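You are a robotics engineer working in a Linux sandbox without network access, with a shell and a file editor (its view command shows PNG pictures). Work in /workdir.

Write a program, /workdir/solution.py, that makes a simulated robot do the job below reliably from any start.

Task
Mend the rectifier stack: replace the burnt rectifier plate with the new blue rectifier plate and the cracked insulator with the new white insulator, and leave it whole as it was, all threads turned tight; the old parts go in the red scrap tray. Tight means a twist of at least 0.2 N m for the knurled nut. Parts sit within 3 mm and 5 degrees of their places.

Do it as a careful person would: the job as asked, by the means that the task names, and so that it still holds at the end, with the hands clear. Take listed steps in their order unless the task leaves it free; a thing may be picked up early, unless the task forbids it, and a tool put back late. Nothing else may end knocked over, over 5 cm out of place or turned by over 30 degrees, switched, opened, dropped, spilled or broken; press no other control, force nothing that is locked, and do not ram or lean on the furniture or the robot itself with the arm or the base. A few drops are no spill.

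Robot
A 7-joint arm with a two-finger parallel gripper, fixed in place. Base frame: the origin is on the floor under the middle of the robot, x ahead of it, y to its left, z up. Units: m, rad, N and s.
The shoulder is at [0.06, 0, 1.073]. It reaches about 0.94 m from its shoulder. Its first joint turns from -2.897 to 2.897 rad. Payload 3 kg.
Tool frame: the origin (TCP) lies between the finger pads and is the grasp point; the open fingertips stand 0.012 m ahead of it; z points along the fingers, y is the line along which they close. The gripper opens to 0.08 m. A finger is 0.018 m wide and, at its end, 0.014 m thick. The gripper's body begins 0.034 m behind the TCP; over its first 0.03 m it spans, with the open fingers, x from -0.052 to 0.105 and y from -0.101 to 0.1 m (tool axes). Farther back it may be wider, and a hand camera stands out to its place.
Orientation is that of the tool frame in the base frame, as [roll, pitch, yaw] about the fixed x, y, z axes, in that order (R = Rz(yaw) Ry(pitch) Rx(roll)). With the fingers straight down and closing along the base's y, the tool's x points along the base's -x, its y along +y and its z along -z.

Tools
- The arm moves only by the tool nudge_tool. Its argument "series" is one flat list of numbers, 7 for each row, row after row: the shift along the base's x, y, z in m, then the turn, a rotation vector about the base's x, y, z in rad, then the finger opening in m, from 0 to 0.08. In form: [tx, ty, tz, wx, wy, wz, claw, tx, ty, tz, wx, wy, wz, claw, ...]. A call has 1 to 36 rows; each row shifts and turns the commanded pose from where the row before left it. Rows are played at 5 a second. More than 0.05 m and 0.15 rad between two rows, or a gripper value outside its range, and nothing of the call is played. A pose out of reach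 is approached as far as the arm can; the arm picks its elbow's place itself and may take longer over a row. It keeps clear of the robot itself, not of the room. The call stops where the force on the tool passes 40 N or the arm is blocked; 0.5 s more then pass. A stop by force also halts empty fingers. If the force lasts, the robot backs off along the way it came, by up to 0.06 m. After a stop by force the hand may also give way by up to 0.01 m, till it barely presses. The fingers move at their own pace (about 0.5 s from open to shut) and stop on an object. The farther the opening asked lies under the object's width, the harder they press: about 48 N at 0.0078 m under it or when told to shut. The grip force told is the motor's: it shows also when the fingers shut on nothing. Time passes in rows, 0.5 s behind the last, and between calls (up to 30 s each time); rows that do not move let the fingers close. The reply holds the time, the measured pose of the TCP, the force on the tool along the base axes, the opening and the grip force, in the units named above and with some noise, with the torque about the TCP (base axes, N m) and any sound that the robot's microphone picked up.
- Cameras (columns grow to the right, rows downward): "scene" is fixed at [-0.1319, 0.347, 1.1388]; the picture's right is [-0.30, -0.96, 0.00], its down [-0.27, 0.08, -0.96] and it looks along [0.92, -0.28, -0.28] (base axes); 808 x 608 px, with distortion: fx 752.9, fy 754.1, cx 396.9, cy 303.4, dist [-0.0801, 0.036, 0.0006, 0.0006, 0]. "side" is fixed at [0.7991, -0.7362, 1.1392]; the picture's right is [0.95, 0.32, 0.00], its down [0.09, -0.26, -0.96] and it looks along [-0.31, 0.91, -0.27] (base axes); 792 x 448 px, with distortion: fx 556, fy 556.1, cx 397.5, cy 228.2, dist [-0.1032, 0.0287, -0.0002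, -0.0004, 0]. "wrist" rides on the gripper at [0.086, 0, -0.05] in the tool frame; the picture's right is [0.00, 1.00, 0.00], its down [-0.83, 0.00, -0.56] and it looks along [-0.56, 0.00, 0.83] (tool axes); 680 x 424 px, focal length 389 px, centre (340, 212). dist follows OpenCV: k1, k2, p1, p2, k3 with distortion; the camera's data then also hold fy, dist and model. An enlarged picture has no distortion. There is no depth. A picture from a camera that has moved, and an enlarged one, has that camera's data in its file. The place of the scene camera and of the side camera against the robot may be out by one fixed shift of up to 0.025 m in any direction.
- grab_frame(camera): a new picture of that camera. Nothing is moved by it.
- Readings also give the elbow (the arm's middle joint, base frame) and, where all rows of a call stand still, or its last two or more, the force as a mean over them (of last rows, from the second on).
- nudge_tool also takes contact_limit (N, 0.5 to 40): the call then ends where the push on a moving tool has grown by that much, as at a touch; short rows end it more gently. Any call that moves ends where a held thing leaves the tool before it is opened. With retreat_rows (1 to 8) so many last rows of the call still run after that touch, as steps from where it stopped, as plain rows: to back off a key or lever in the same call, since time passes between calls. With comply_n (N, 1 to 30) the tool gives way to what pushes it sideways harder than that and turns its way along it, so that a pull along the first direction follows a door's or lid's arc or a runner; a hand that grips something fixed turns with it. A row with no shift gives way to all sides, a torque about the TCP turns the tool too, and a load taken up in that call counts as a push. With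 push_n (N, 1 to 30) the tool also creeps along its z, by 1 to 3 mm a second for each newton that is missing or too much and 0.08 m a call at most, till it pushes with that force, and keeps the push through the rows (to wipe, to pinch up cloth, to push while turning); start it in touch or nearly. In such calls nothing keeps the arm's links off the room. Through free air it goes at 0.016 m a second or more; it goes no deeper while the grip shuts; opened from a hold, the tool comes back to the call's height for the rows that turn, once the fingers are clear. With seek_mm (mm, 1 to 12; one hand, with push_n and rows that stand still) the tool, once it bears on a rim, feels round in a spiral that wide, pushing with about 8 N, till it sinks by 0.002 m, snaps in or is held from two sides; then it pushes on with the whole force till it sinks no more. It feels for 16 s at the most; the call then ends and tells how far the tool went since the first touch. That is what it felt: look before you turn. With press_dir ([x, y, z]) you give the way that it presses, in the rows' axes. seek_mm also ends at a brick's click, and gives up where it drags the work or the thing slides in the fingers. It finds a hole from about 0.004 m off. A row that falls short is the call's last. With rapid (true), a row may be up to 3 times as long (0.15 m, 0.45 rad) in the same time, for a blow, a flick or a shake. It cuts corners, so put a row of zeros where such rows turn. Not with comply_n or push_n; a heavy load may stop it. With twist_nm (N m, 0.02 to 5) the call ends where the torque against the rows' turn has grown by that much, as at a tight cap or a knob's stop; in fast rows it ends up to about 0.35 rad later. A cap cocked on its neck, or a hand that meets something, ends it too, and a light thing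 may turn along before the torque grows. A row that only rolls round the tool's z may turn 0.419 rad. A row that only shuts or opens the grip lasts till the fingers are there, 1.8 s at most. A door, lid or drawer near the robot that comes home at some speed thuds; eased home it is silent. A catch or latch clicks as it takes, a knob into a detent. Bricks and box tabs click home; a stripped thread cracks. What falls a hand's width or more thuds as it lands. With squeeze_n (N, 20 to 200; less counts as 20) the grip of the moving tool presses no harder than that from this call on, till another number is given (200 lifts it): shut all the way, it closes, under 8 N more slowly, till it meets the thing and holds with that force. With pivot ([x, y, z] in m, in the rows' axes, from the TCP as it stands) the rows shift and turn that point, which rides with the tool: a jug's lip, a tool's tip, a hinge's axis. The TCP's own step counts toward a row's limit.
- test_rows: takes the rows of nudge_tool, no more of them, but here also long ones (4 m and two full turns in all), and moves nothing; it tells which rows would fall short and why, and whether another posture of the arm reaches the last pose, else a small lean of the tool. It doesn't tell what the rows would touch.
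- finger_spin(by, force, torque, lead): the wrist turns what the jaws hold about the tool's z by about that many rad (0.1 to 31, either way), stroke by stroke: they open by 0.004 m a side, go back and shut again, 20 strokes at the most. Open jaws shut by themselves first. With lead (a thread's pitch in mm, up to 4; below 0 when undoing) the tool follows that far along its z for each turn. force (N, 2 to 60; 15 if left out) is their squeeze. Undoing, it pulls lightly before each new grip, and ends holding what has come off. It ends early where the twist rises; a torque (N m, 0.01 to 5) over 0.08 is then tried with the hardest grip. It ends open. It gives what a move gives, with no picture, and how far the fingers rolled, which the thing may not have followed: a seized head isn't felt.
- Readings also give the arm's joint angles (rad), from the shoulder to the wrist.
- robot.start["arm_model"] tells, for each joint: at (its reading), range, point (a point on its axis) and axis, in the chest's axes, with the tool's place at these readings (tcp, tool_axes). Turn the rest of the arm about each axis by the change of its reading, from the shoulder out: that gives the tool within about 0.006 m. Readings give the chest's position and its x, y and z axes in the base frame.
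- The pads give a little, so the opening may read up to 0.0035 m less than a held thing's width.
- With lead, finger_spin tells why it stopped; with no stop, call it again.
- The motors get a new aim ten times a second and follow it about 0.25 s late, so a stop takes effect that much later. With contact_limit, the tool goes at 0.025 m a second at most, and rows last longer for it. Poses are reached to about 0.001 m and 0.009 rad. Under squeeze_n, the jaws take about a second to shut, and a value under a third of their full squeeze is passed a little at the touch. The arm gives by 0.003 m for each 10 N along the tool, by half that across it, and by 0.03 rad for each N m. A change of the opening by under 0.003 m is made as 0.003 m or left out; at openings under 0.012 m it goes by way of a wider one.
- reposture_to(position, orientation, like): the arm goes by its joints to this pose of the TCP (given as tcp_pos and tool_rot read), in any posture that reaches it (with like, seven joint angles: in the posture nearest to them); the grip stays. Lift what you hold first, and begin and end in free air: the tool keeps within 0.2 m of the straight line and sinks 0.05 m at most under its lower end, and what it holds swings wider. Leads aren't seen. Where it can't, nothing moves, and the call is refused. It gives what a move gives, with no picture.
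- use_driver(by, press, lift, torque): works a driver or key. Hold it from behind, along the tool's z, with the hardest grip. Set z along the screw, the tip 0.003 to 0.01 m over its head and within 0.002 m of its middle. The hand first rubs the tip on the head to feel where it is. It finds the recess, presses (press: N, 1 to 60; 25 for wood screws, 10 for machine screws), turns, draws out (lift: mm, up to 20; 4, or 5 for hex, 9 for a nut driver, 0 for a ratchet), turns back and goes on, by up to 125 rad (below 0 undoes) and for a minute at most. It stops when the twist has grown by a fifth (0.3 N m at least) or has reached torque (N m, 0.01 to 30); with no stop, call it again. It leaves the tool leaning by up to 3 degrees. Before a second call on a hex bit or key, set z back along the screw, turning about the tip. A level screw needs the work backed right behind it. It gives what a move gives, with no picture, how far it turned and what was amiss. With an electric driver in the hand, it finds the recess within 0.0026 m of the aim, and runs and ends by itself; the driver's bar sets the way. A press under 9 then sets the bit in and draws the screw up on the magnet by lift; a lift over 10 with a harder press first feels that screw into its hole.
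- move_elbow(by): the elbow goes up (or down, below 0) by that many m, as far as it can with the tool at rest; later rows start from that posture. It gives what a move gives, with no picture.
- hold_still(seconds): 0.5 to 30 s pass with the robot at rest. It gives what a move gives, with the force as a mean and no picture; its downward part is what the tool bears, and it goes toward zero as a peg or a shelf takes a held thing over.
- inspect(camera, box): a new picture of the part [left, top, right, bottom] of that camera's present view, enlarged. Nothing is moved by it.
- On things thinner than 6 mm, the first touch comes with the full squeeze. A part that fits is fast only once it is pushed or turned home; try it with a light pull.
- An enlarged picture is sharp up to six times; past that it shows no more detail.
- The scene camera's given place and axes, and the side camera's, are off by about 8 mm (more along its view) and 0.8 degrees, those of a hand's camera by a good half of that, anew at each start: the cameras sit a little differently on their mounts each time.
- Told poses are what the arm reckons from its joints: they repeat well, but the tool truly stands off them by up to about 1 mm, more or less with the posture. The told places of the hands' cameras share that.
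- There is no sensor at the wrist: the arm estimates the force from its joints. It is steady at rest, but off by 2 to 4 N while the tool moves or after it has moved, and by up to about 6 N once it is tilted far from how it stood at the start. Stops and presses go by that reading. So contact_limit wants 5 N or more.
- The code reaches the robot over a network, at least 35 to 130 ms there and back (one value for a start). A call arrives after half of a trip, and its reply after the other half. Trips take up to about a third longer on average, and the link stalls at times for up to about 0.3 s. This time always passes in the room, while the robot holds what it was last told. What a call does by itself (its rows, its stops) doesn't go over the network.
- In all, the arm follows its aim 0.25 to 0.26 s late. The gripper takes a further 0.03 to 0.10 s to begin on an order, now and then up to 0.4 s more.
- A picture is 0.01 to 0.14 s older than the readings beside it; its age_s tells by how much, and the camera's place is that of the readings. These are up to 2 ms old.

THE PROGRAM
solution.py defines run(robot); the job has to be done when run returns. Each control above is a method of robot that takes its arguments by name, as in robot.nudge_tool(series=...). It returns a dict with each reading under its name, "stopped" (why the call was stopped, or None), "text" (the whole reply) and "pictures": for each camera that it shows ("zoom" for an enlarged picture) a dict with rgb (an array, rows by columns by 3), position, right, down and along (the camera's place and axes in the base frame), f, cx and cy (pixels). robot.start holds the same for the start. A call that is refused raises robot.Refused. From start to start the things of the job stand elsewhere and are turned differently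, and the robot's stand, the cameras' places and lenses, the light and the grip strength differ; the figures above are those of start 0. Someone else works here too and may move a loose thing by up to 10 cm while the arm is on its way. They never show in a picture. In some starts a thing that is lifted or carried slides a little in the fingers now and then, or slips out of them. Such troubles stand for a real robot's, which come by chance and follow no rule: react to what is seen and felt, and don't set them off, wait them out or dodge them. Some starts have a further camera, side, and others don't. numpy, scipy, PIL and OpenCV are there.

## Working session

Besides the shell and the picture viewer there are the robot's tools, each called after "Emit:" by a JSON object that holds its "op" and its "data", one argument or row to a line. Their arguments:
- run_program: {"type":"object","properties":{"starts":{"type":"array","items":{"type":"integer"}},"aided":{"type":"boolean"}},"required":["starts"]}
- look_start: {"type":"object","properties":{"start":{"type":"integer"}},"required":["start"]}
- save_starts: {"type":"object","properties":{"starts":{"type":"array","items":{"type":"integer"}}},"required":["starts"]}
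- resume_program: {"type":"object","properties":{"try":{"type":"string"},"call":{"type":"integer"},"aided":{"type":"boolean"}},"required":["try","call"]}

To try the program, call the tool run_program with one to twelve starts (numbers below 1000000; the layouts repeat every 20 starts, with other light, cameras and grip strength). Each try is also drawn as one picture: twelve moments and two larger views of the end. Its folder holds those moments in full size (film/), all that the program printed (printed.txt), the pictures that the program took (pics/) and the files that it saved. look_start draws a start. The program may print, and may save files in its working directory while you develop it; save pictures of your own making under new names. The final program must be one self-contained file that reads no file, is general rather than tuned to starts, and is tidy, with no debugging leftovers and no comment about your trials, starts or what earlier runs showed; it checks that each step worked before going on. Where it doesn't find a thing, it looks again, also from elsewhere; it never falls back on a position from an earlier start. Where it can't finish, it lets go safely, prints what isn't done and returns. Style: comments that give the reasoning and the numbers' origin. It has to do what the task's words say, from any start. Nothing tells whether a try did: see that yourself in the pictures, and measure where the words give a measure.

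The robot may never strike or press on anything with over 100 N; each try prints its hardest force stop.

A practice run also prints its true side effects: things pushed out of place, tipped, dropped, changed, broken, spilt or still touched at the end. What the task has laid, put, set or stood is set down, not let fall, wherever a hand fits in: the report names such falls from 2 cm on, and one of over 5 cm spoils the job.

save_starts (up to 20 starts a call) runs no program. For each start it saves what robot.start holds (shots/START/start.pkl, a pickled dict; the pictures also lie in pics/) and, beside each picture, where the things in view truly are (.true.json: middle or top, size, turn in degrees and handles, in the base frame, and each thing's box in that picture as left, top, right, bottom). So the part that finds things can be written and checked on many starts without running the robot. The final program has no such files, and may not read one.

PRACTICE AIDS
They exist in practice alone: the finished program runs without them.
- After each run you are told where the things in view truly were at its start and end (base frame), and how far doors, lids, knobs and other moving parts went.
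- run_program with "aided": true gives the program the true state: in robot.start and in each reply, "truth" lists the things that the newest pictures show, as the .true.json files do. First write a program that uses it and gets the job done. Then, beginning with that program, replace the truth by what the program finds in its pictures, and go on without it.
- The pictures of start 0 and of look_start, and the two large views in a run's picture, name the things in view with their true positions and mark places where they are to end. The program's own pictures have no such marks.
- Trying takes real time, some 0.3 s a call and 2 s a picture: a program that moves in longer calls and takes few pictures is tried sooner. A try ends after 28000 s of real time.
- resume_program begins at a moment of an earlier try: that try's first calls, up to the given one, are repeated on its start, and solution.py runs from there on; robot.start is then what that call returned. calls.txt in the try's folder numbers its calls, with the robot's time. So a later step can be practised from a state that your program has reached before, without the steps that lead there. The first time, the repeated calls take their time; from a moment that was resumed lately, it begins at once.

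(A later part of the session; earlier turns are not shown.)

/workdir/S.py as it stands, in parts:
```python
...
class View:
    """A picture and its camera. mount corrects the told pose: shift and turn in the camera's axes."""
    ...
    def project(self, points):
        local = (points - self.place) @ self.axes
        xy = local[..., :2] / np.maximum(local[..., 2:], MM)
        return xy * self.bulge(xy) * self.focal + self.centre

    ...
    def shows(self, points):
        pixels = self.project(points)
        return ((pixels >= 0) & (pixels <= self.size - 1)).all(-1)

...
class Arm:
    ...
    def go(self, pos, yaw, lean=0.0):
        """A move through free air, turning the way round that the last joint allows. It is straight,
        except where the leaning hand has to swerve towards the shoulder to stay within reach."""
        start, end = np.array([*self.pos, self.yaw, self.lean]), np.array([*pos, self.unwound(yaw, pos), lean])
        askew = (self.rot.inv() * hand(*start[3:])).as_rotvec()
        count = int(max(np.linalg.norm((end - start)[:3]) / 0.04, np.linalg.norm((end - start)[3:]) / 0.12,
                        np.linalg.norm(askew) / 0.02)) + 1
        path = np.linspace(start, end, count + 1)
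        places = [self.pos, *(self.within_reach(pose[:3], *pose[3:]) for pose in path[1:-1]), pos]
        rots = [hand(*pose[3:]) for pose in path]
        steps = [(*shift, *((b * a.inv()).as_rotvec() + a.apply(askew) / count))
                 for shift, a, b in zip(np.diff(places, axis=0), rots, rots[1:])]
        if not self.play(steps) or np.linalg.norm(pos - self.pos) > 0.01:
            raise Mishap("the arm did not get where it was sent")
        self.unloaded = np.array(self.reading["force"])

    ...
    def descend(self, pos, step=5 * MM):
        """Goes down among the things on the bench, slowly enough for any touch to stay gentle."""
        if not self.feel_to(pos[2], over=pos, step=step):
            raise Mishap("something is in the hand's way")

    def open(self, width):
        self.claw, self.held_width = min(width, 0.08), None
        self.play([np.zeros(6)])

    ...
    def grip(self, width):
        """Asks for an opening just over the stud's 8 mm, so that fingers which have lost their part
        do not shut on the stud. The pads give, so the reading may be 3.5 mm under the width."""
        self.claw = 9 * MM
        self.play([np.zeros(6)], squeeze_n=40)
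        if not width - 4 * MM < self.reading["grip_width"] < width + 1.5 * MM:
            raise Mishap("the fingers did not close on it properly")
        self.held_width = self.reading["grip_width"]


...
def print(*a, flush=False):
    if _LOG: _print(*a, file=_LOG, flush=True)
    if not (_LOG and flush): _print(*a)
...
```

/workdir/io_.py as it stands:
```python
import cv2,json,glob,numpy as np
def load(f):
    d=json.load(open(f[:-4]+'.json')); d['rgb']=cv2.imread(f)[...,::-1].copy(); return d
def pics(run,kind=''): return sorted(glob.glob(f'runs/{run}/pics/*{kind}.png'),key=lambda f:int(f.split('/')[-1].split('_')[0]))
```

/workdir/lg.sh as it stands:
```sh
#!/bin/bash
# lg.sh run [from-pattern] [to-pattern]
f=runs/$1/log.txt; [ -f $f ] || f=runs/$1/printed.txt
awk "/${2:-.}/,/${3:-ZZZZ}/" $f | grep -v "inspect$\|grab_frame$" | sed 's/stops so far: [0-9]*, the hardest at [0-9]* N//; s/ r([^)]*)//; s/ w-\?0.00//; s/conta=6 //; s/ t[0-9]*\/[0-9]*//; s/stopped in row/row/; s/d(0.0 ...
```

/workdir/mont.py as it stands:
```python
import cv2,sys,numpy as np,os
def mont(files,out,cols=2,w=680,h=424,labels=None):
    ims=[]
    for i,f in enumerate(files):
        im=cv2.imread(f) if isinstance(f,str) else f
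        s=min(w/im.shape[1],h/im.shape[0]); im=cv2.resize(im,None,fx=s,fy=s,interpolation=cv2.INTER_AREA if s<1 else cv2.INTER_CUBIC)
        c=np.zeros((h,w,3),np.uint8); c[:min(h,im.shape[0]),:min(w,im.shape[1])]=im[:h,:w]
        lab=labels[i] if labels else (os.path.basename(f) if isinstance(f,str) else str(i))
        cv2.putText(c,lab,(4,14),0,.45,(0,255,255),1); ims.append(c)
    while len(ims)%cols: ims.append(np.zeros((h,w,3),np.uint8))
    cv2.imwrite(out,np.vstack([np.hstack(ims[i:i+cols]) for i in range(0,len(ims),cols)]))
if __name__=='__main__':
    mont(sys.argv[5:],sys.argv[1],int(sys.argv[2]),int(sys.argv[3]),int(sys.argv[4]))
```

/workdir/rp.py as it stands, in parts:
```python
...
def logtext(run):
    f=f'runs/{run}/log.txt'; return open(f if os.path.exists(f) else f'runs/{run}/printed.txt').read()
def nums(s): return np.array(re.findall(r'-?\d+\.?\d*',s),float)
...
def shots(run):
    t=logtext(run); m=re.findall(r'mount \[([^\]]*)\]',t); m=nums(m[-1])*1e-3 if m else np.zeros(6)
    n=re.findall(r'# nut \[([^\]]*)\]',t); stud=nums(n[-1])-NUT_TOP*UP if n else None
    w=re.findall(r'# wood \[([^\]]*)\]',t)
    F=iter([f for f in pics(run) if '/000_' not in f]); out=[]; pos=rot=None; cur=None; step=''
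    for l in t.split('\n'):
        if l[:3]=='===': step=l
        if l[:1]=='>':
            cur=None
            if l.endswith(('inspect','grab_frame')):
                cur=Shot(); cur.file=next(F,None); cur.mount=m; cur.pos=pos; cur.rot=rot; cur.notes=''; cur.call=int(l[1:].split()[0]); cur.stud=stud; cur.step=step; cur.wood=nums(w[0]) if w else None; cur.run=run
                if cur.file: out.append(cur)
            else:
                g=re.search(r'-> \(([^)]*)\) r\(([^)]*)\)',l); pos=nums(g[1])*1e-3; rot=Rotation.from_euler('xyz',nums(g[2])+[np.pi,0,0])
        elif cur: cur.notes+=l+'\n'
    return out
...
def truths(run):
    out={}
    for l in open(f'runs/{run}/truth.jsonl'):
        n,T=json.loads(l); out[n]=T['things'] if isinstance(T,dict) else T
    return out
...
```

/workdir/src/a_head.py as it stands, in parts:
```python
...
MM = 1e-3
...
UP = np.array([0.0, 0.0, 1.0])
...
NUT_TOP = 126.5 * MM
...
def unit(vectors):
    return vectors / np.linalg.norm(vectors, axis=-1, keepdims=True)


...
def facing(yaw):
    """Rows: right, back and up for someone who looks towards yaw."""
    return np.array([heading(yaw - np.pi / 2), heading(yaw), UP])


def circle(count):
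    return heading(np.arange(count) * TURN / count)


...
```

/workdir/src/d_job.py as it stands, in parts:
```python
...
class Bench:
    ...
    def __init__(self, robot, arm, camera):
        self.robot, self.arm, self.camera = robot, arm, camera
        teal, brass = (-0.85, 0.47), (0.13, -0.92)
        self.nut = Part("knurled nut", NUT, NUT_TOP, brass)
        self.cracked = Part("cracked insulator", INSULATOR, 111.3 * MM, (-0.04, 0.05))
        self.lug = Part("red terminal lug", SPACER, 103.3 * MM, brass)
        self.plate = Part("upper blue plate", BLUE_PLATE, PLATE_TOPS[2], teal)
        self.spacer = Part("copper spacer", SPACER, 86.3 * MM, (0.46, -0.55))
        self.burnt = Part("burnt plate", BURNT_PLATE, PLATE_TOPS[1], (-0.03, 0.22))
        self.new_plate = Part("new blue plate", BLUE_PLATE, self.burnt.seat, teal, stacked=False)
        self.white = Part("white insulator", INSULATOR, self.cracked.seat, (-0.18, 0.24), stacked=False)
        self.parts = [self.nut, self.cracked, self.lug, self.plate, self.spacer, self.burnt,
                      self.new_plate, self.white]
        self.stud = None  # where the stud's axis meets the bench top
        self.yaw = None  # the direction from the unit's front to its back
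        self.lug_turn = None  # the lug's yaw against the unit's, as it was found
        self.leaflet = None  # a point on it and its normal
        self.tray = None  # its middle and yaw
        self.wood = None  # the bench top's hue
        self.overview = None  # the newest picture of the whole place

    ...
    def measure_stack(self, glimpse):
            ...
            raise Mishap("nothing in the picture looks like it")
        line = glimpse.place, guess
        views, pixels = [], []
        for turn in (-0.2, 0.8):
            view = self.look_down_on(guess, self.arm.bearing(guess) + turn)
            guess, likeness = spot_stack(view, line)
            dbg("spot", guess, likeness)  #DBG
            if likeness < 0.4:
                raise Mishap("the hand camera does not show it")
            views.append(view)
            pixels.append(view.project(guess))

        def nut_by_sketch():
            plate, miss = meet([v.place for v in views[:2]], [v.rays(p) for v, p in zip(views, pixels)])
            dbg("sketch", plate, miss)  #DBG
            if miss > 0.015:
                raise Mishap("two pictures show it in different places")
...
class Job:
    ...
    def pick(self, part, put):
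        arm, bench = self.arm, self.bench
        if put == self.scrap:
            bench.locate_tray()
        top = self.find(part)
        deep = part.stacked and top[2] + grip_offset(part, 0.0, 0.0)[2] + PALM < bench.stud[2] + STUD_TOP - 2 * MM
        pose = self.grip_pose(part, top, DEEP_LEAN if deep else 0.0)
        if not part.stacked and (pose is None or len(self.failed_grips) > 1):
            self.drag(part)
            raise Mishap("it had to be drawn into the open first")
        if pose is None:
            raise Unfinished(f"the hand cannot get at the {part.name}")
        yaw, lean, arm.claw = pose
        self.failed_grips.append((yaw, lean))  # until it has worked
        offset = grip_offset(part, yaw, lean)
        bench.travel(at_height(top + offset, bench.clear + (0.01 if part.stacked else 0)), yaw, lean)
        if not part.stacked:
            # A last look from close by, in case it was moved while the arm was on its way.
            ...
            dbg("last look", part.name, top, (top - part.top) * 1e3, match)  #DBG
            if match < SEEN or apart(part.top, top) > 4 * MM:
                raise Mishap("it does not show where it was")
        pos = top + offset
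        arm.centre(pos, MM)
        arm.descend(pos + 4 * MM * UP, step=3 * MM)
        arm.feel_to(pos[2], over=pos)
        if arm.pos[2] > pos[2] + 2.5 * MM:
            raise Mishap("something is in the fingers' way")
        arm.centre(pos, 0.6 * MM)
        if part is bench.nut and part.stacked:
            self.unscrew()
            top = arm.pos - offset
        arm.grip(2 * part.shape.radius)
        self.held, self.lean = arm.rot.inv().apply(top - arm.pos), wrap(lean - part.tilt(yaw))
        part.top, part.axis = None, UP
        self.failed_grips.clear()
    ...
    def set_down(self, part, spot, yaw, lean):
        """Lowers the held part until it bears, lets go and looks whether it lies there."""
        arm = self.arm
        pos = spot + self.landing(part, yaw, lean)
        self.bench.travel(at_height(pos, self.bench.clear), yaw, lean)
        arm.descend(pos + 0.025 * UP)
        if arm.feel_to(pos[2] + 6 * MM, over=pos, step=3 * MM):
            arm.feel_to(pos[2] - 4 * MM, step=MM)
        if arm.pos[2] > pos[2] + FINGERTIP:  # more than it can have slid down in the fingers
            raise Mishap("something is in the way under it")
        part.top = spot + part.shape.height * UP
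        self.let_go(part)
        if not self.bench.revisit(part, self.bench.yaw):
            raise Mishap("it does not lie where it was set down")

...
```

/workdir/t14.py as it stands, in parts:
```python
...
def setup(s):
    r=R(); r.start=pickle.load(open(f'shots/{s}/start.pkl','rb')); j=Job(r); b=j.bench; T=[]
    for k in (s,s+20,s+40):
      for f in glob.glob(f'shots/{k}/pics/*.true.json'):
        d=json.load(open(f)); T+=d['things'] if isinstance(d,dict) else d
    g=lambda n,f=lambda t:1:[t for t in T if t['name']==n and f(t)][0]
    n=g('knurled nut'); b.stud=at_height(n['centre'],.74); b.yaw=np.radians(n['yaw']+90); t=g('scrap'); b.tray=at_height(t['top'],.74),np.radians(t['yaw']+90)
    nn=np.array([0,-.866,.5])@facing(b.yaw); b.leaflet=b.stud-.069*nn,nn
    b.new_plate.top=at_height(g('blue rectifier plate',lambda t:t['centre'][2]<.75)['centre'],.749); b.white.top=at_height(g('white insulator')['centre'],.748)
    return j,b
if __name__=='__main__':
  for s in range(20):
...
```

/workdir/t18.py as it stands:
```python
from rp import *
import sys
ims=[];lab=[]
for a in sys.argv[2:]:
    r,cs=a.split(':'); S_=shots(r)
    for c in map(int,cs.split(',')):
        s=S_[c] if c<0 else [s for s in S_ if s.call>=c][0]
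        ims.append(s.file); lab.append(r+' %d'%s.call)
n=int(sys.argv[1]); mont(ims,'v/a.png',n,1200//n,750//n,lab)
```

```bash
cd /workdir && cat > t27.py <<'E'
# drop cycles: where it landed, what followed
from rp import *
import sys,glob
CODE={'dropped':'','drawn into':'D','does not show':'L','did not close':'C',"hand's way":'H',"fingers' way":'F','slipped':'S','does not lie':'P','under it':'U','did not get':'A','jams':'J','shifted':'X'}
def cycles(run):
    T=truths(run); L=logtext(run).split('\n'); t=logtext(run)
    stud=nums(re.findall(r'# nut \[([^\]]*)\]',t)[-1])-NUT_TOP*UP; yaw=np.radians(float(re.findall(r'unit yaw (\S+)',t)[0])); stud[2]=.74
    idx=[i for i,l in enumerate(L) if 'cycle' in l]+[len(L)]
    for a,b in zip(idx,idx[1:]):
        seg=L[a:b]; name=' '.join(seg[0].split()[4:-1]); key={'upper blue plate':'blue rect'}.get(name,name)
        f=[i for i,l in enumerate(seg) if l.startswith('FAILED')]
        if f: seg=seg[:f[0]+1]
        calls=[int(l[1:].split()[0]) for l in seg if l[:1]=='>']
        d=[i for i,l in enumerate(seg) if '# DROP' in l]
        if not d: continue
        c0=int(seg[d[0]-1][1:].split()[0])
        before=[x['centre'] for n in T if n<calls[0] for x in T[n] if key in x['name']] if key in('blue rect','copper spacer') else []
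        poses=[]
        for n in sorted(T):
            if c0<n<=calls[-1]:
                for x in T[n]:
                    if key in x['name'] and not any(np.linalg.norm(np.subtract(x['centre'],p))<.004 for p in before):
                        p=np.round(facing(yaw)@(x['centre']-stud)*1e3).astype(int)
                        if p[2]<135 and (not poses or abs(p-poses[-1][1]).max()>4 or abs(x['tilt']-poses[-1][2])>8): poses.append((n,p,x['tilt']))
        code=''.join(next((v for k,v in CODE.items() if k in l),'?') for l in seg if l.startswith('Trying'))
        yield name,seg[0].split()[-1],c0,poses,code,(seg[-1] if f else '')
if __name__=='__main__':
  out=[]
  for run in sorted(glob.glob('runs/'+sys.argv[1]+'_*')):
    run=run[5:]
    for name,d,c0,poses,code,f in cycles(run):
        if f or (len(sys.argv)>2 and code): out.append(' '.join(map(str,[name.split()[-1],'FAIL' if f else 'ok',run[-3:],d,c0,' '.join('(%d %d %d)%d'%(*p,t) for n,p,t in poses[:4]),code,f.replace(name,'')[7:34]])))
  print('\n'.join(sorted(out)))
E
python t27.py 018 all
```

```text
insulator FAIL 160 0.39 670 (-72 62 13)135 LLLLDLLDLLD 936 the  could not be put i
insulator FAIL 164 0.32 527 (-13 62 14)90  543 the stack is no longer 
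insulator FAIL 174 0.4 630 (1 -1 83)0 LLDLDHLDLLD 775 the  could not be put i
insulator ok 167 0.39 1193 (55 -24 14)123 HDDHHD 
insulator ok 169 0.39 719  HHD 
lug FAIL 161 0.22 469 (7 -72 13)23  612 there is no free place 
lug FAIL 164 0.37 470 (20 -10 98)174  486 the stack is no longer 
lug FAIL 166 0.34 489 (89 -32 9)68 (74 -36 9)90 D 529 the hand cannot get at 
lug FAIL 167 0.33 602 (77 95 4)180  611 the hand cannot get at 
lug FAIL 169 0.48 279 (-133 -158 9)90 (-161 -165 9)90 (-191 -172 9)90 (-219 -176 9)90 DDDDDDDD 465 the  was not found
lug FAIL 171 0.35 411 (19 81 4)180  430 the hand cannot get at 
lug FAIL 175 0.17 335  DDDDDDDDDDD 483 the  could not be put i
lug FAIL 179 0.39 451 (32 71 15)92 DDD 583 the hand cannot get at 
lug ok 160 0.26 318 (-28 -52 18)38 (-192 -173 4)0 (-79 -147 4)0 S 
lug ok 160 0.42 224 (-47 -92 4)0 (-65 -92 9)90 (-39 -105 9)90 (-60 -93 4)180 SDD 
lug ok 161 0.22 287 (20 -104 4)0 (-17 -208 4)0 (30 -134 4)0 S 
lug ok 161 0.3 383 (-33 -64 4)180 (-20 -75 4)180 (-187 -24 4)180 (29 -133 4)180 LDS 
lug ok 165 0.27 263 (18 -82 4)0 (47 -82 4)0 (56 -84 4)0 (-76 -151 4)0 DS 
lug ok 165 0.4 467 (-54 -100 4)180 (-133 -151 4)180 H 
lug ok 165 0.44 371 (-77 -83 4)0 (-140 -183 4)180 (-70 -133 4)180 S 
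lug ok 166 0.32 376 (82 -186 4)0 (-198 -98 4)0 S 
lug ok 166 0.32 414 (-30 -52 24)180 (-28 -72 4)180 (-48 -80 4)180 (-69 -86 4)180 DDD 
lug ok 166 0.35 223 (35 -88 4)0 (-206 -35 4)0 LDSDDD 
lug ok 166 0.5 317 (-106 -129 4)0 (85 -200 4)0 S 
lug ok 167 0.37 535 (67 15 4)180 (92 17 4)180 (113 37 4)180 (149 3 4)180 DD 
lug ok 167 0.47 463 (94 -34 9)90 (80 -15 9)90 (89 -24 4)180 (150 24 4)180 DD 
nut FAIL 160 0.28 159 (23 96 9)18  172 the hand cannot get at 
nut FAIL 164 0.23 190 (-17 -31 27)0  235 the  was not found
nut FAIL 165 0.27 62 (-37 -38 32)90 DDDDDDDDDDD 215 the  could not be put i
nut FAIL 166 0.31 65 (-47 79 12)90  77 the hand cannot get at t
nut FAIL 167 0.35 305 (55 -47 12)90  362 the  was not found
nut FAIL 171 0.2 106 (16 -63 7)0 DDDDDDDDDDD 242 the  could not be put i
nut FAIL 174 0.36 204 (-39 62 7)0  215 the hand cannot get at 
nut FAIL 175 0.25 140 (60 43 7)180 DDDDDDDDDDD 276 the  could not be put i
nut FAIL 179 0.23 206 (6 -64 7)0 (4 -60 10)20 (3 -64 10)48 (3 -59 10)26 DDDDDLLDDDD 323 the  could not be put i
nut ok 160 0.26 64 (-17 -76 7)0 (-14 -121 7)180 (-84 -140 7)0 S 
nut ok 161 0.19 65 (-90 -243 7)0 (-1 -111 7)0 S 
nut ok 163 0.07 64 (-27 -115 7)0 (11 -165 7)0 (-34 -107 7)0 C 
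nut ok 167 0.35 110 (171 94 12)90 (190 86 7)180 (147 10 7)0 DDDDHHDH 
nut ok 179 0.24 164 (12 -142 7)0 S 
plate FAIL 160 0.21 947 (31 -72 14)157 (-37 -111 4)180 (-22 -86 4)180 (-24 -81 4)180 CCDCCDCCDC 1103 the  could not be put 
plate FAIL 163 0.38 767 (69 -2 4)180 (96 -1 4)180 (108 25 4)180 LLDHHDHHDCC 884 the  could not be put i
plate FAIL 165 0.33 923 (-69 15 72)0 (-80 -182 4)180 (-60 -171 4)180 (-61 -131 4)180 SCCDCCD 1073 the  was not found
plate FAIL 167 0.14 1293 (242 42 4)180 HHDHHDHHDHH 1449 the  could not be put 
plate FAIL 169 0.36 836   886 the hand cannot get at 
plate FAIL 171 0.3 792 (-20 -82 4)180 (-10 -83 4)180 HCDFCDHCDHC 939 the  could not be put i
plate ok 166 0.43 891 (-116 -63 9)26 (-117 -69 8)23 (-113 -155 4)0 LLD 
plate ok 166 0.47 839 (33 -163 4)180 (-113 -130 4)0 (32 -162 4)180 H 
plate ok 179 0.35 755 (-55 -65 9)25 (-61 -61 10)28 (-62 -69 8)23 (28 -154 4)0 SLLD 
spacer FAIL 160 0.26 619 (-27 -32 24)0 D 658 the hand cannot get at 
spacer FAIL 165 0.31 714 (44 -63 4)0 (15 -67 10)90 (1 -69 10)90 (-6 -67 10)90 SDDHHDHHDHH 872 the  could not be put i
spacer FAIL 167 0.34 762 (47 85 8)155 DLLLDLLLLLL 1179 the  could not be put 
spacer FAIL 171 0.28 596 (-49 -58 10)90 (-44 -56 10)90 DDDDDDDDDDD 744 the  could not be put i
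spacer FAIL 174 0.38 560 (25 -65 10)90  617 the  was not found
spacer FAIL 179 0.26 637 (-73 75 4)180  658 the hand cannot get at 
spacer ok 165 0.41 650 (-28 -70 19)0 (-25 -84 11)59 (130 -222 4)0 LLLD 
spacer ok 166 0.29 618 (-4 -101 4)0 (-3 -72 4)0 (25 -72 4)0 (34 -73 4)0 DDDDD 
spacer ok 167 0.49 669 (75 -26 4)0 (135 -32 4)0 (173 -91 4)0 L 
spacer ok 169 0.38 569 (-131 -144 8)22 (-153 -166 4)0 (-29 -183 4)0 SD 
spacer ok 169 0.46 661 (-9 -60 4)0 (2 -68 4)0 (-60 -227 4)0 D 
```

```bash
cd /workdir && for f in runs/018_*/log.txt; do grep -H -B1 "slipped out" $f | grep -v "^--" | sed 's/runs.018_start//; s/.log.txt//; s/ r([^)]*)//; s/ w-\?0.00//; s/conta=6 //; s/ F(.*T[-0-9.]*//; s/: the held thing left the tool//; s/.*Trying the//; s/ again.*//; s/ t[0-9/]* / /' | paste - - | cut -c1-150; done; echo; W=150 ./lg.sh 018_start171 "^>106 " "^>135 "
```

```text
160->80 4r d(0.0 0.0 140.3) -> (641.8 77.3 892.0) g8.8/0 stopped in row 4	 knurled nut
160->240 4r d(0.0 0.0 142.4) -> (617.7 96.8 897.5) g9.9/0 stopped in row 4	 red terminal lug
160->379 7r d(-28.1 -72.9 1.1) w-0.79 -> (496.0 103.0 897.2) g9.9/0 heard: thud | stopped in row 7	 red terminal lug
161->85 4r d(0.0 0.0 141.1) -> (373.2 396.4 872.2) g9.6/0 stopped in row 4	 knurled nut
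161->329 27r d(-204.0 -19.5 -0.3) w3.14 -> (425.9 429.9 896.8) g9.3/0 heard: thud | stopped in row 27	 red terminal lug
161->430 21r d(24.6 -51.3 176.9) w-2.36 -> (466.6 415.0 1072.0) g9.0/0 heard: thud | stopped in row 21	 red terminal lug
165->290 4r d(0.0 0.0 142.0) -> (457.9 -525.3 881.7) g9.4/0 stopped in row 4	 red terminal lug
165->420 27r d(88.4 179.3 0.5) w3.14 -> (388.1 -313.8 896.2) g8.4/0 heard: thud | stopped in row 15	 red terminal lug
165->731 4r d(0.0 0.0 142.0) -> (475.1 -510.0 881.0) g9.1/0 stopped in row 4	 copper spacer
165->944 24r d(0.3 0.1 -117.5) -> (350.3 -394.7 827.8) g31.2/0 stopped in row 15	 upper blue plate
166->155 4r d(0.0 0.0 142.8) -> (763.0 89.2 894.1) g9.1/0 stopped in row 4	 red terminal lug
166->300 4r d(0.0 0.0 143.8) -> (745.6 35.4 893.1) g8.9/0 stopped in row 4	 red terminal lug
166->356 4r d(0.0 0.0 142.9) -> (744.5 35.0 882.0) g8.7/0 stopped in row 4	 red terminal lug
169->550 4r d(0.0 0.0 142.3) -> (553.3 239.1 895.2) g13.0/0 	 copper spacer
175->304 10r d(0.0 0.0 47.9) -> (709.8 123.2 882.9) g9.9/0 stopped in row 7	 red terminal lug
179->145 4r d(0.0 0.0 140.8) -> (697.2 76.6 883.9) g9.2/0 stopped in row 4	 knurled nut
179->772 4r d(0.0 0.0 138.0) -> (691.2 185.2 882.6) g8.5/0 stopped in row 4	 upper blue plate

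>106 4r d(73.6 105.3 13.0) -> (619.6 172.8 910.5) F(-0 -1 -0.5) T-0.09 g32.1/0 heard: thud
  # DROP
Trying the knurled nut again: dropped.
>107 1r -> (619.6 172.6 910.6) F(-0 -0 -0.6) T-0.11 g37.0/0 
>108 1r -> (619.6 172.6 910.6) F(-0 -0 -0.5) T-0.11 g37.0/0 
>109 1r d(-0.4 -0.1 -0.4) -> (619.6 172.6 910.6) F(-0 -0 -0.6) T-0.12 g37.0/0 
  # stack plate [-0.23 -0.09 95.30] 0.7456
  # stack tip [-0.09 -0.12 124.30] 0.1990
  # on stud knurled nut [0.46 -0.57 9.25] 0.0630 [-0.1491 0.1993]
>111 8r d(-173.9 -171.9 162.6) -> (445.5 1.3 1072.3) F(0 0 -1.5) T-0.09 g37.0/0 
  # confirm knurled nut [0.5708 0.1028 0.7559] [0.9293 0.5979 0.0000] 0.6714 [0.1183 -0.8487]
>114 6r d(125.3 101.5 -174.6) -> (571.0 102.4 897.2) F(-0 -0 0.1) T0.10 g37.0/0 
  # confirm knurled nut [0.5710 0.1029 0.7559] [2.63 2.45 0.00] 0.6574 [0.1326 -0.8329]
  # grip pose knurled nut []
  # drag pose knurled nut [0.0001 -0.0300 0.0000] 0.0000 [-0.4600 0.0069]
>116 4r d(-8.3 -7.7 0.5) -> (562.6 95.0 899.3) F(1 0 -1.1) T0.05 g0.0/40 
>117 22r d(0.1 -0.2 -105.1) -> (562.8 94.2 792.6) F(1 -0 0.6) T0.12 g0.0/40 
>118 18r d(-0.1 0.3 -26.0) -> (562.7 94.2 768.4) F(1 -2 1.6) T0.21 g0.0/40 
>119 2r d(-0.0 0.3 -1.8) -> (562.3 94.2 768.1) F(1 -2 0.4) T0.23 g0.0/40 row 2: TOUCH
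>120 2r d(0.3 0.3 -1.5) -> (562.5 94.4 768.0) F(1 -3 3.2) T0.19 g0.0/40 
>121 2r d(0.1 -0.5 -1.4) -> (562.5 94.1 767.8) F(1 -2 0.1) T0.16 g0.0/40 row 2: TOUCH
>122 1r d(0.0 0.0 -1.5) -> (562.3 94.6 767.5) F(-0 -3 4.8) T0.16 g0.0/40 
>123 11r d(-21.2 -21.2 0.0) conta=15 -> (541.4 74.2 765.9) F(1 -1 -1.7) T0.15 g0.0/40 
>124 1r d(0.0 0.0 20.0) -> (541.4 74.5 785.4) F(0 -2 -2.7) T0.07 g0.0/40 
Trying the knurled nut again: it had to be drawn into the open first.
>125 1r -> (541.5 74.2 785.1) F(-0 -1 -2.8) T-0.04 g30.0/0 
>126 6r d(0.0 0.0 112.6) -> (541.4 74.5 898.5) F(1 -1 -2.2) T0.12 g30.0/0 
>127 4r d(29.6 28.4 -0.8) -> (570.9 103.1 897.7) F(0 -1 0.6) T-0.05 g30.0/0 
  # confirm knurled nut [0.5724 0.1045 0.7559] [3.82 3.90 0.00] 0.6619 [0.1345 -0.8410]
  # grip pose knurled nut []
  # drag pose knurled nut [0.0001 -0.0300 0.0000] 0.0000 [-0.4600 0.0048]
>129 4r d(-6.8 -6.8 0.0) -> (564.8 96.5 897.9) F(1 -1 -0.6) T0.15 g0.0/0 
>130 21r d(-0.5 -0.2 -103.7) -> (564.6 95.9 794.5) F(-1 -1 0.8) T0.04 g0.0/0 
>131 19r d(-0.4 0.3 -27.9) -> (564.6 95.6 768.3) F(0 -0 -0.5) T0.07 g0.0/0 row 19: TOUCH
>132 2r d(-0.4 0.5 -1.7) -> (563.8 95.2 767.6) F(0 -2 3.7) T0.04 g0.0/0 
>133 1r d(0.2 0.8 -1.0) -> (564.5 95.9 768.0) F(-1 -3 5.5) T0.05 g0.0/0 
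>134 1r d(0.0 0.0 1.8) -> (564.5 96.3 768.0) F(-0 -2 2.0) T0.02 g0.0/0 
>135 1r d(0.0 0.0 -1.5) -> (564.5 96.3 768.0) F(-1 -3 4.4) T0.04 g0.0/0 
```

```bash
cd /workdir && python t18.py 4 018_start175:470,265 018_start167:308,1165 018_start174:564 018_start164:194,473 018_start165:200,860 018_start169:330,880 018_start161:480 018_start171:735 018_start179:310 018_start166:520 018_start160:650
```

```text
(no output)
```

View /workdir/v/a.png

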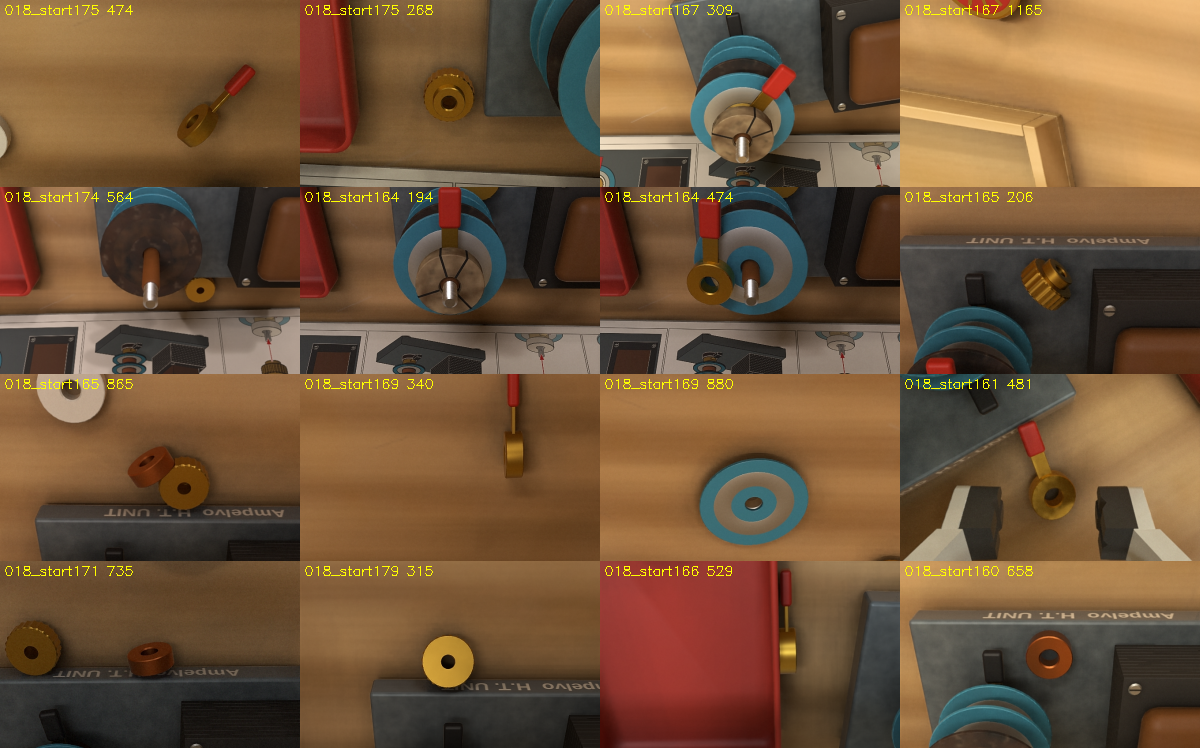

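```bash
cd /workdir && for r in 160 167 171 175; do grep -B4 -m2 "passed 40\|blocked\|40 N" runs/018_start$r/log.txt | sed 's/ r([^)]*)//; s/ w-\?0.00//; s/conta=6 //; s/ t[0-9/]* / /' | cut -c1-150 | tail -5; echo; done; python - <<'E'
from rp import *
for r in ('163','165','166','167'):
    T=truths('018_start'+r); last={}
    for n in sorted(T):
        for t in T[n]:
            if t['name'] in('scrap','black terminal lug'):
                c=np.array(t.get('centre') or t.get('top'))
                if t['name'] in last and np.linalg.norm(c-last[t['name']][1])>.005: print(r,t['name'],last[t['name']][0],n,(c-last[t['name']][1])*1e3)
                last[t['name']]=n,c
E
ls runs/018_start171/film | head -20; python - <<'E'
import cv2,numpy as np,glob
a=cv2.imread('/workdir/start0/pics/000_side.png'); b=cv2.imread('/workdir/start0/pics/000_scene.png')
import json,sys
sys.path.insert(0,'/workdir')
from rp import *
out=[]
for st,cam in (('0','side'),('0','scene'),('11','scene')):
    import pickle
    s=pickle.load(open(f'/workdir/shots/{st}/start.pkl','rb')); v=View(s['pictures'][cam]); pos=np.array(s['tcp_pos']); rot=Rotation.from_euler('xyz',s['tool_rot'])
    u=v.project(pos+0.06*UP).astype(int); R=110
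    im=cv2.copyMakeBorder(v.rgb[...,::-1],R,R,R,R,cv2.BORDER_CONSTANT)[u[1]:u[1]+2*R,u[0]:u[0]+2*R]
    out.append(cv2.resize(im,(500,500),interpolation=cv2.INTER_CUBIC))
cv2.imwrite('/workdir/v/a.png',np.hstack(out))
E
```

```text
>1100 1r d(0.0 0.0 1.8) -> (618.7 50.9 754.7) F(0 1 2.5) T0.28 g66.1/1 
>1101 1r d(0.0 0.0 0.0) squee=40 -> (618.2 50.6 754.7) F(0 2 2.8) T0.23 g8.3/1 
Trying the upper blue plate again: the fingers did not close on it properly.
>1102 1r d(0.0 0.0 0.0) -> (618.7 50.2 754.8) F(0 1 -1.4) T0.04 g36.2/0 stops so far: 1, the hardest at 40 N | stopped in row 1: the force on the tool
>1103 8r d(0.0 0.0 142.0) -> (617.9 50.0 896.1) F(0 2 -0.9) T0.02 g59.5/0 stops so far: 1, the hardest at 40 N

>201 14r d(0.3 -0.2 -41.2) -> (902.2 47.0 762.4) F(-1 -1 0.5) T-0.15 g30.0/0 the forearm leant on something, up to 15 N
>202 2r d(-0.9 -0.3 -4.9) -> (903.2 46.8 763.4) F(-1 -2 0.5) T-0.11 g30.0/0 the forearm leant on something, up to 33 N | hardest press of base, trunk 
>203 3r d(-1.6 -0.1 -5.9) -> (905.8 46.5 765.4) F(-1 -1 -0.2) T-0.27 g30.0/0 the forearm leant on something, up to 44 N | hardest press of base, trunk
>204 6r d(-3.4 0.1 -7.9) -> (905.6 48.7 769.5) F(0 -2 0.6) T-0.12 g30.0/0 the forearm leant on something, up to 39 N | hardest press of base, trunk or
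>205 9r d(-3.2 -1.5 -12.0) -> (907.4 47.4 770.6) F(-0 -1 0.0) T-0.09 g30.0/0 the forearm leant on something, up to 42 N | hardest press of base, trunk

>186 4r d(-8.3 -8.9 -0.9) -> (564.1 97.2 897.8) F(-0 0 -0.6) T-0.01 g0.0/0 
>187 21r d(0.3 0.5 -103.6) -> (564.8 97.9 794.7) F(0 -1 0.2) T0.15 g0.0/0 
>188 19r d(-0.2 0.1 -28.1) -> (564.5 97.8 768.1) F(-1 -0 -0.9) T0.06 g0.0/0 stopped in row 19: TOUCH
>189 2r d(0.0 0.1 -1.5) -> (564.3 97.7 768.1) F(-0 0 -1.1) T-0.03 g0.0/0 stops so far: 1, the hardest at 40 N | stopped in row 2: the force on the too
>190 1r d(0.0 0.0 -1.5) -> (564.3 97.5 768.0) F(-0 0 1.3) T-0.06 g0.0/0 stops so far: 1, the hardest at 40 N

>582 inspect
  # last look copper spacer [0.5407 0.0339 0.7487] [-0.5598 -0.0571 0.0000] 0.6736
>583 1r d(-0.7 0.4 0.0) -> (540.5 33.9 799.8) F(-2 -0 -0.4) T0.08 g34.0/0 
>584 14r d(0.2 0.0 -41.6) -> (540.3 34.1 758.6) F(-0 0 1.1) T0.03 g34.0/0 stops so far: 1, the hardest at 40 N | stopped in row 14: the force on the t
>585 3r d(0.3 -0.1 -4.4) -> (540.4 34.2 758.5) F(-0 0 1.8) T0.05 g34.2/0 stops so far: 1, the hardest at 40 N | stopped in row 3: TOUCH

163 scrap 790 802 [ 14. -22.   0.]
163 scrap 823 875 [ 16. -30.   0.]
165 scrap 765 780 [  2. -29.   0.]
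166 scrap 518 529 [-23.   1.   0.]
167 black terminal lug 200 230 [13.  8.  0.]
167 scrap 200 230 [ 52. -29.   0.]
167 scrap 304 309 [-6. -7.  0.]
167 scrap 823 834 [-23. -12.   0.]
00_0s.png
01_16s.png
02_160s.png
03_286s.png
04_398s.png
05_496s.png
06_685s.png
07_844s.png
08_1158s.png
09_1426s.png
10_1858s.png
11_2048s.png
```

View /workdir/v/a.png

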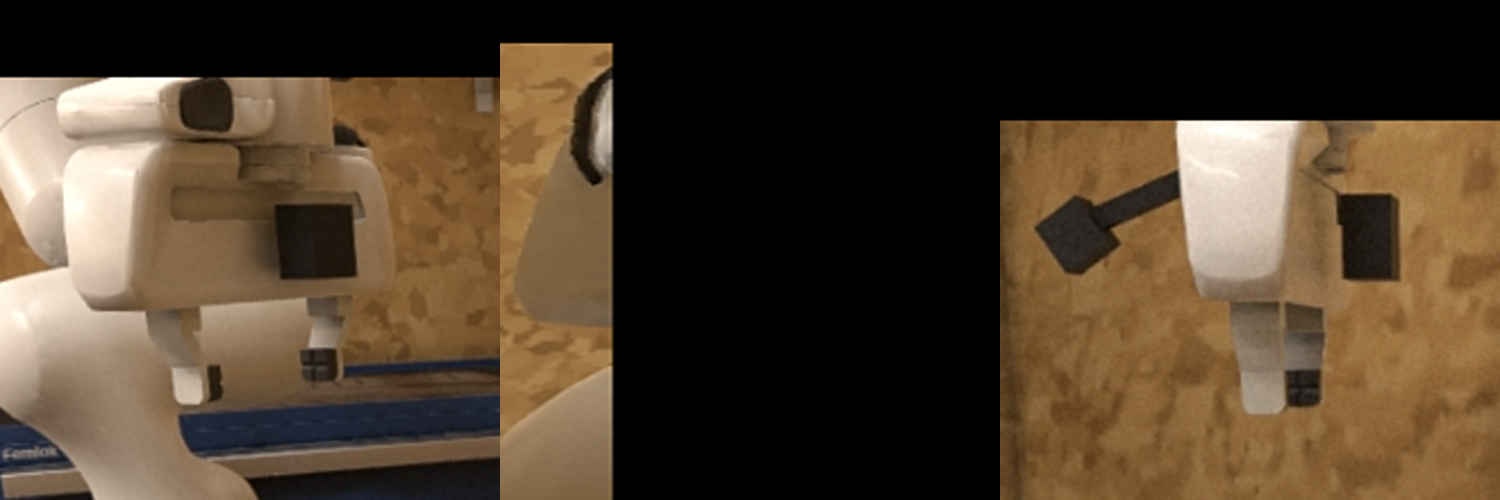

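```bash
cd /workdir && cat > t28.py <<'E'
from rp import *
import pickle
P={'cam':[(x,y,z) for x,z in((32,-78),(68,-58),(87,-44),(105,-62),(88,-78)) for y in(-21,21)],
'box':[(x,y,z) for x in(-38,-52) for z in(-43,-80) for y in(-21,21)],
'tip':[(x,y,12.5) for x in(-5.5,5.5) for y in(-40,40)],
'palm':[(x*h,y,z) for z,h in((-34,20),(-70,28),(-100,31)) for x in(-1,1) for y in(-100,100)]}
C={'cam':(0,255,0),'box':(0,0,255),'tip':(255,0,0),'palm':(255,255,0)}
c=[]
for st in range(60):
    s=pickle.load(open(f'shots/{st}/start.pkl','rb')); pos=np.array(s['tcp_pos']); rot=Rotation.from_euler('xyz',s['tool_rot'])
    for cam in s['pictures']:
        v=View(s['pictures'][cam])
        if cam!='wrist' and v.shows(pos+rot.apply(np.array(sum(P.values(),[]))*MM)).all(): c.append((abs(unit(pos-v.place)@rot.apply([1,0,0])),st,cam,v,pos,rot))
c.sort(key=lambda x:x[0]); out=[]
for a,st,cam,v,pos,rot in c[:4]:
    print(round(a,2),st,cam,np.linalg.norm(pos-v.place))
    u=v.project(pos+rot.apply([.02,0,-.05])).astype(int); R=int(.1*v.focal[0]/np.linalg.norm(pos-v.place)); k=500/2/R
    im=cv2.copyMakeBorder(v.rgb[...,::-1],R,R,R,R,cv2.BORDER_CONSTANT)[u[1]:u[1]+2*R,u[0]:u[0]+2*R]; im=cv2.resize(im,(500,500),interpolation=cv2.INTER_CUBIC)
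    for n in P:
        for p in (v.project(pos+rot.apply(np.array(P[n])*MM))-u+R)*k: cv2.circle(im,tuple(p.astype(int)),3,C[n],-1)
    out.append(im)
cv2.imwrite('v/a.png',np.vstack([np.hstack(out[:2]),np.hstack(out[2:])]))
E
python t28.py; W=150 ./lg.sh 018_start161 "^>483 " "^>500 " | head -14; grep -A3 "confirm copper\|fallen" runs/018_start174/log.txt | grep "#" | sed -n 3,12p
```

```text
0.11 31 scene 1.1789115446037501
0.12 52 scene 0.8898222069604691
0.15 25 side 0.4915481054790059
0.17 7 side 0.9473147365052441
>483 14r d(-0.0 -0.3 -40.7) -> (465.9 548.9 756.4) F(-5 -2 -0.8) T-0.33 g33.3/0 
>484 3r d(0.2 -0.3 -3.8) -> (466.2 548.9 754.3) F(-6 -4 3.8) T-0.33 g33.3/1 
>485 2r d(-0.4 -0.4 -1.7) -> (466.1 548.9 754.3) F(-4 -4 7.9) T-0.26 g33.3/0 
>486 1r d(0.0 0.0 2.5) -> (466.0 548.7 754.3) F(-3 -2 2.3) T-0.38 g33.3/0 
>487 1r squee=40 -> (465.6 548.3 754.2) F(-4 -3 2.8) T-0.41 g21.6/37 
  # park red terminal lug [-0.2403 -0.0690 0.0000] 7 0.0000 0.8400 0.8400
>488 4r d(0.0 0.0 141.7) -> (466.2 547.6 894.3) F(-5 -2 -2.9) T-0.52 g21.6/37 
>489 22r d(-253.3 54.5 1.6) w-2.61 -> (212.5 602.6 896.9) F(1 -0 1.6) T-0.30 g21.6/37 
  # park red terminal lug [-0.0009 -0.2000 0.0000] 5 -0.7854 0.8400 0.8400
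>491 8r d(266.4 -151.0 -1.0) w-0.79 -> (479.4 451.7 895.8) F(3 2 -1.6) T-0.17 g21.6/37 
  # park red terminal lug [-0.2106 -0.1291 0.0000] 18 0.7854 0.8400 0.8400
>493 14r d(-279.0 110.7 0.1) w1.57 -> (201.0 562.9 896.0) F(1 2 -0.2) T-0.39 g21.6/37 
  # park red terminal lug [-0.2801 -0.0288 0.0000] 7 -1.57 0.8400 0.8400
>495 20r d(58.6 46.7 -0.1) w-2.35 -> (258.3 608.3 896.2) F(1 -1 -2.7) T-0.11 g21.6/37 
  # fallen [0.6365 -0.1101 0.7526] [-0.6715 -0.7410 0.0000] 0.6429 [0.2248 -0.8305]
  # grip pose knurled nut [0.0492 [-0.4600 0.0366 -5.58]]
  # fallen [0.7221 0.1872 0.7745] [-0.0485 0.2205 0.9742] 0.4082 [0.1592 -0.8587]
  # grip pose knurled nut []
  # confirm copper spacer [0.5509 0.0222 0.7483] [0.9216 0.8162 0.0000] 0.7482 [0.4592 -0.5082]
  # confirm copper spacer [0.5509 0.0222 0.7483] [1.29 1.19 0.00] 0.7406 [0.4618 -0.5086]
  # grip pose copper spacer [0.0000 [0.0000 0.0340 24.00]]
  # confirm copper spacer [0.6518 0.0342 0.7483] [-28.63 -23.22 0.00] 0.6545 [-0.8076 0.4469]
  # confirm copper spacer [0.6837 0.0606 0.7483] [-1.84 -0.26 0.00] 0.2943 [0.4711 -0.5423]
  # confirm copper spacer [0.6517 0.0338 0.7483] [-28.88 -22.17 0.00] 0.6979 [-0.7889 0.4370]
```

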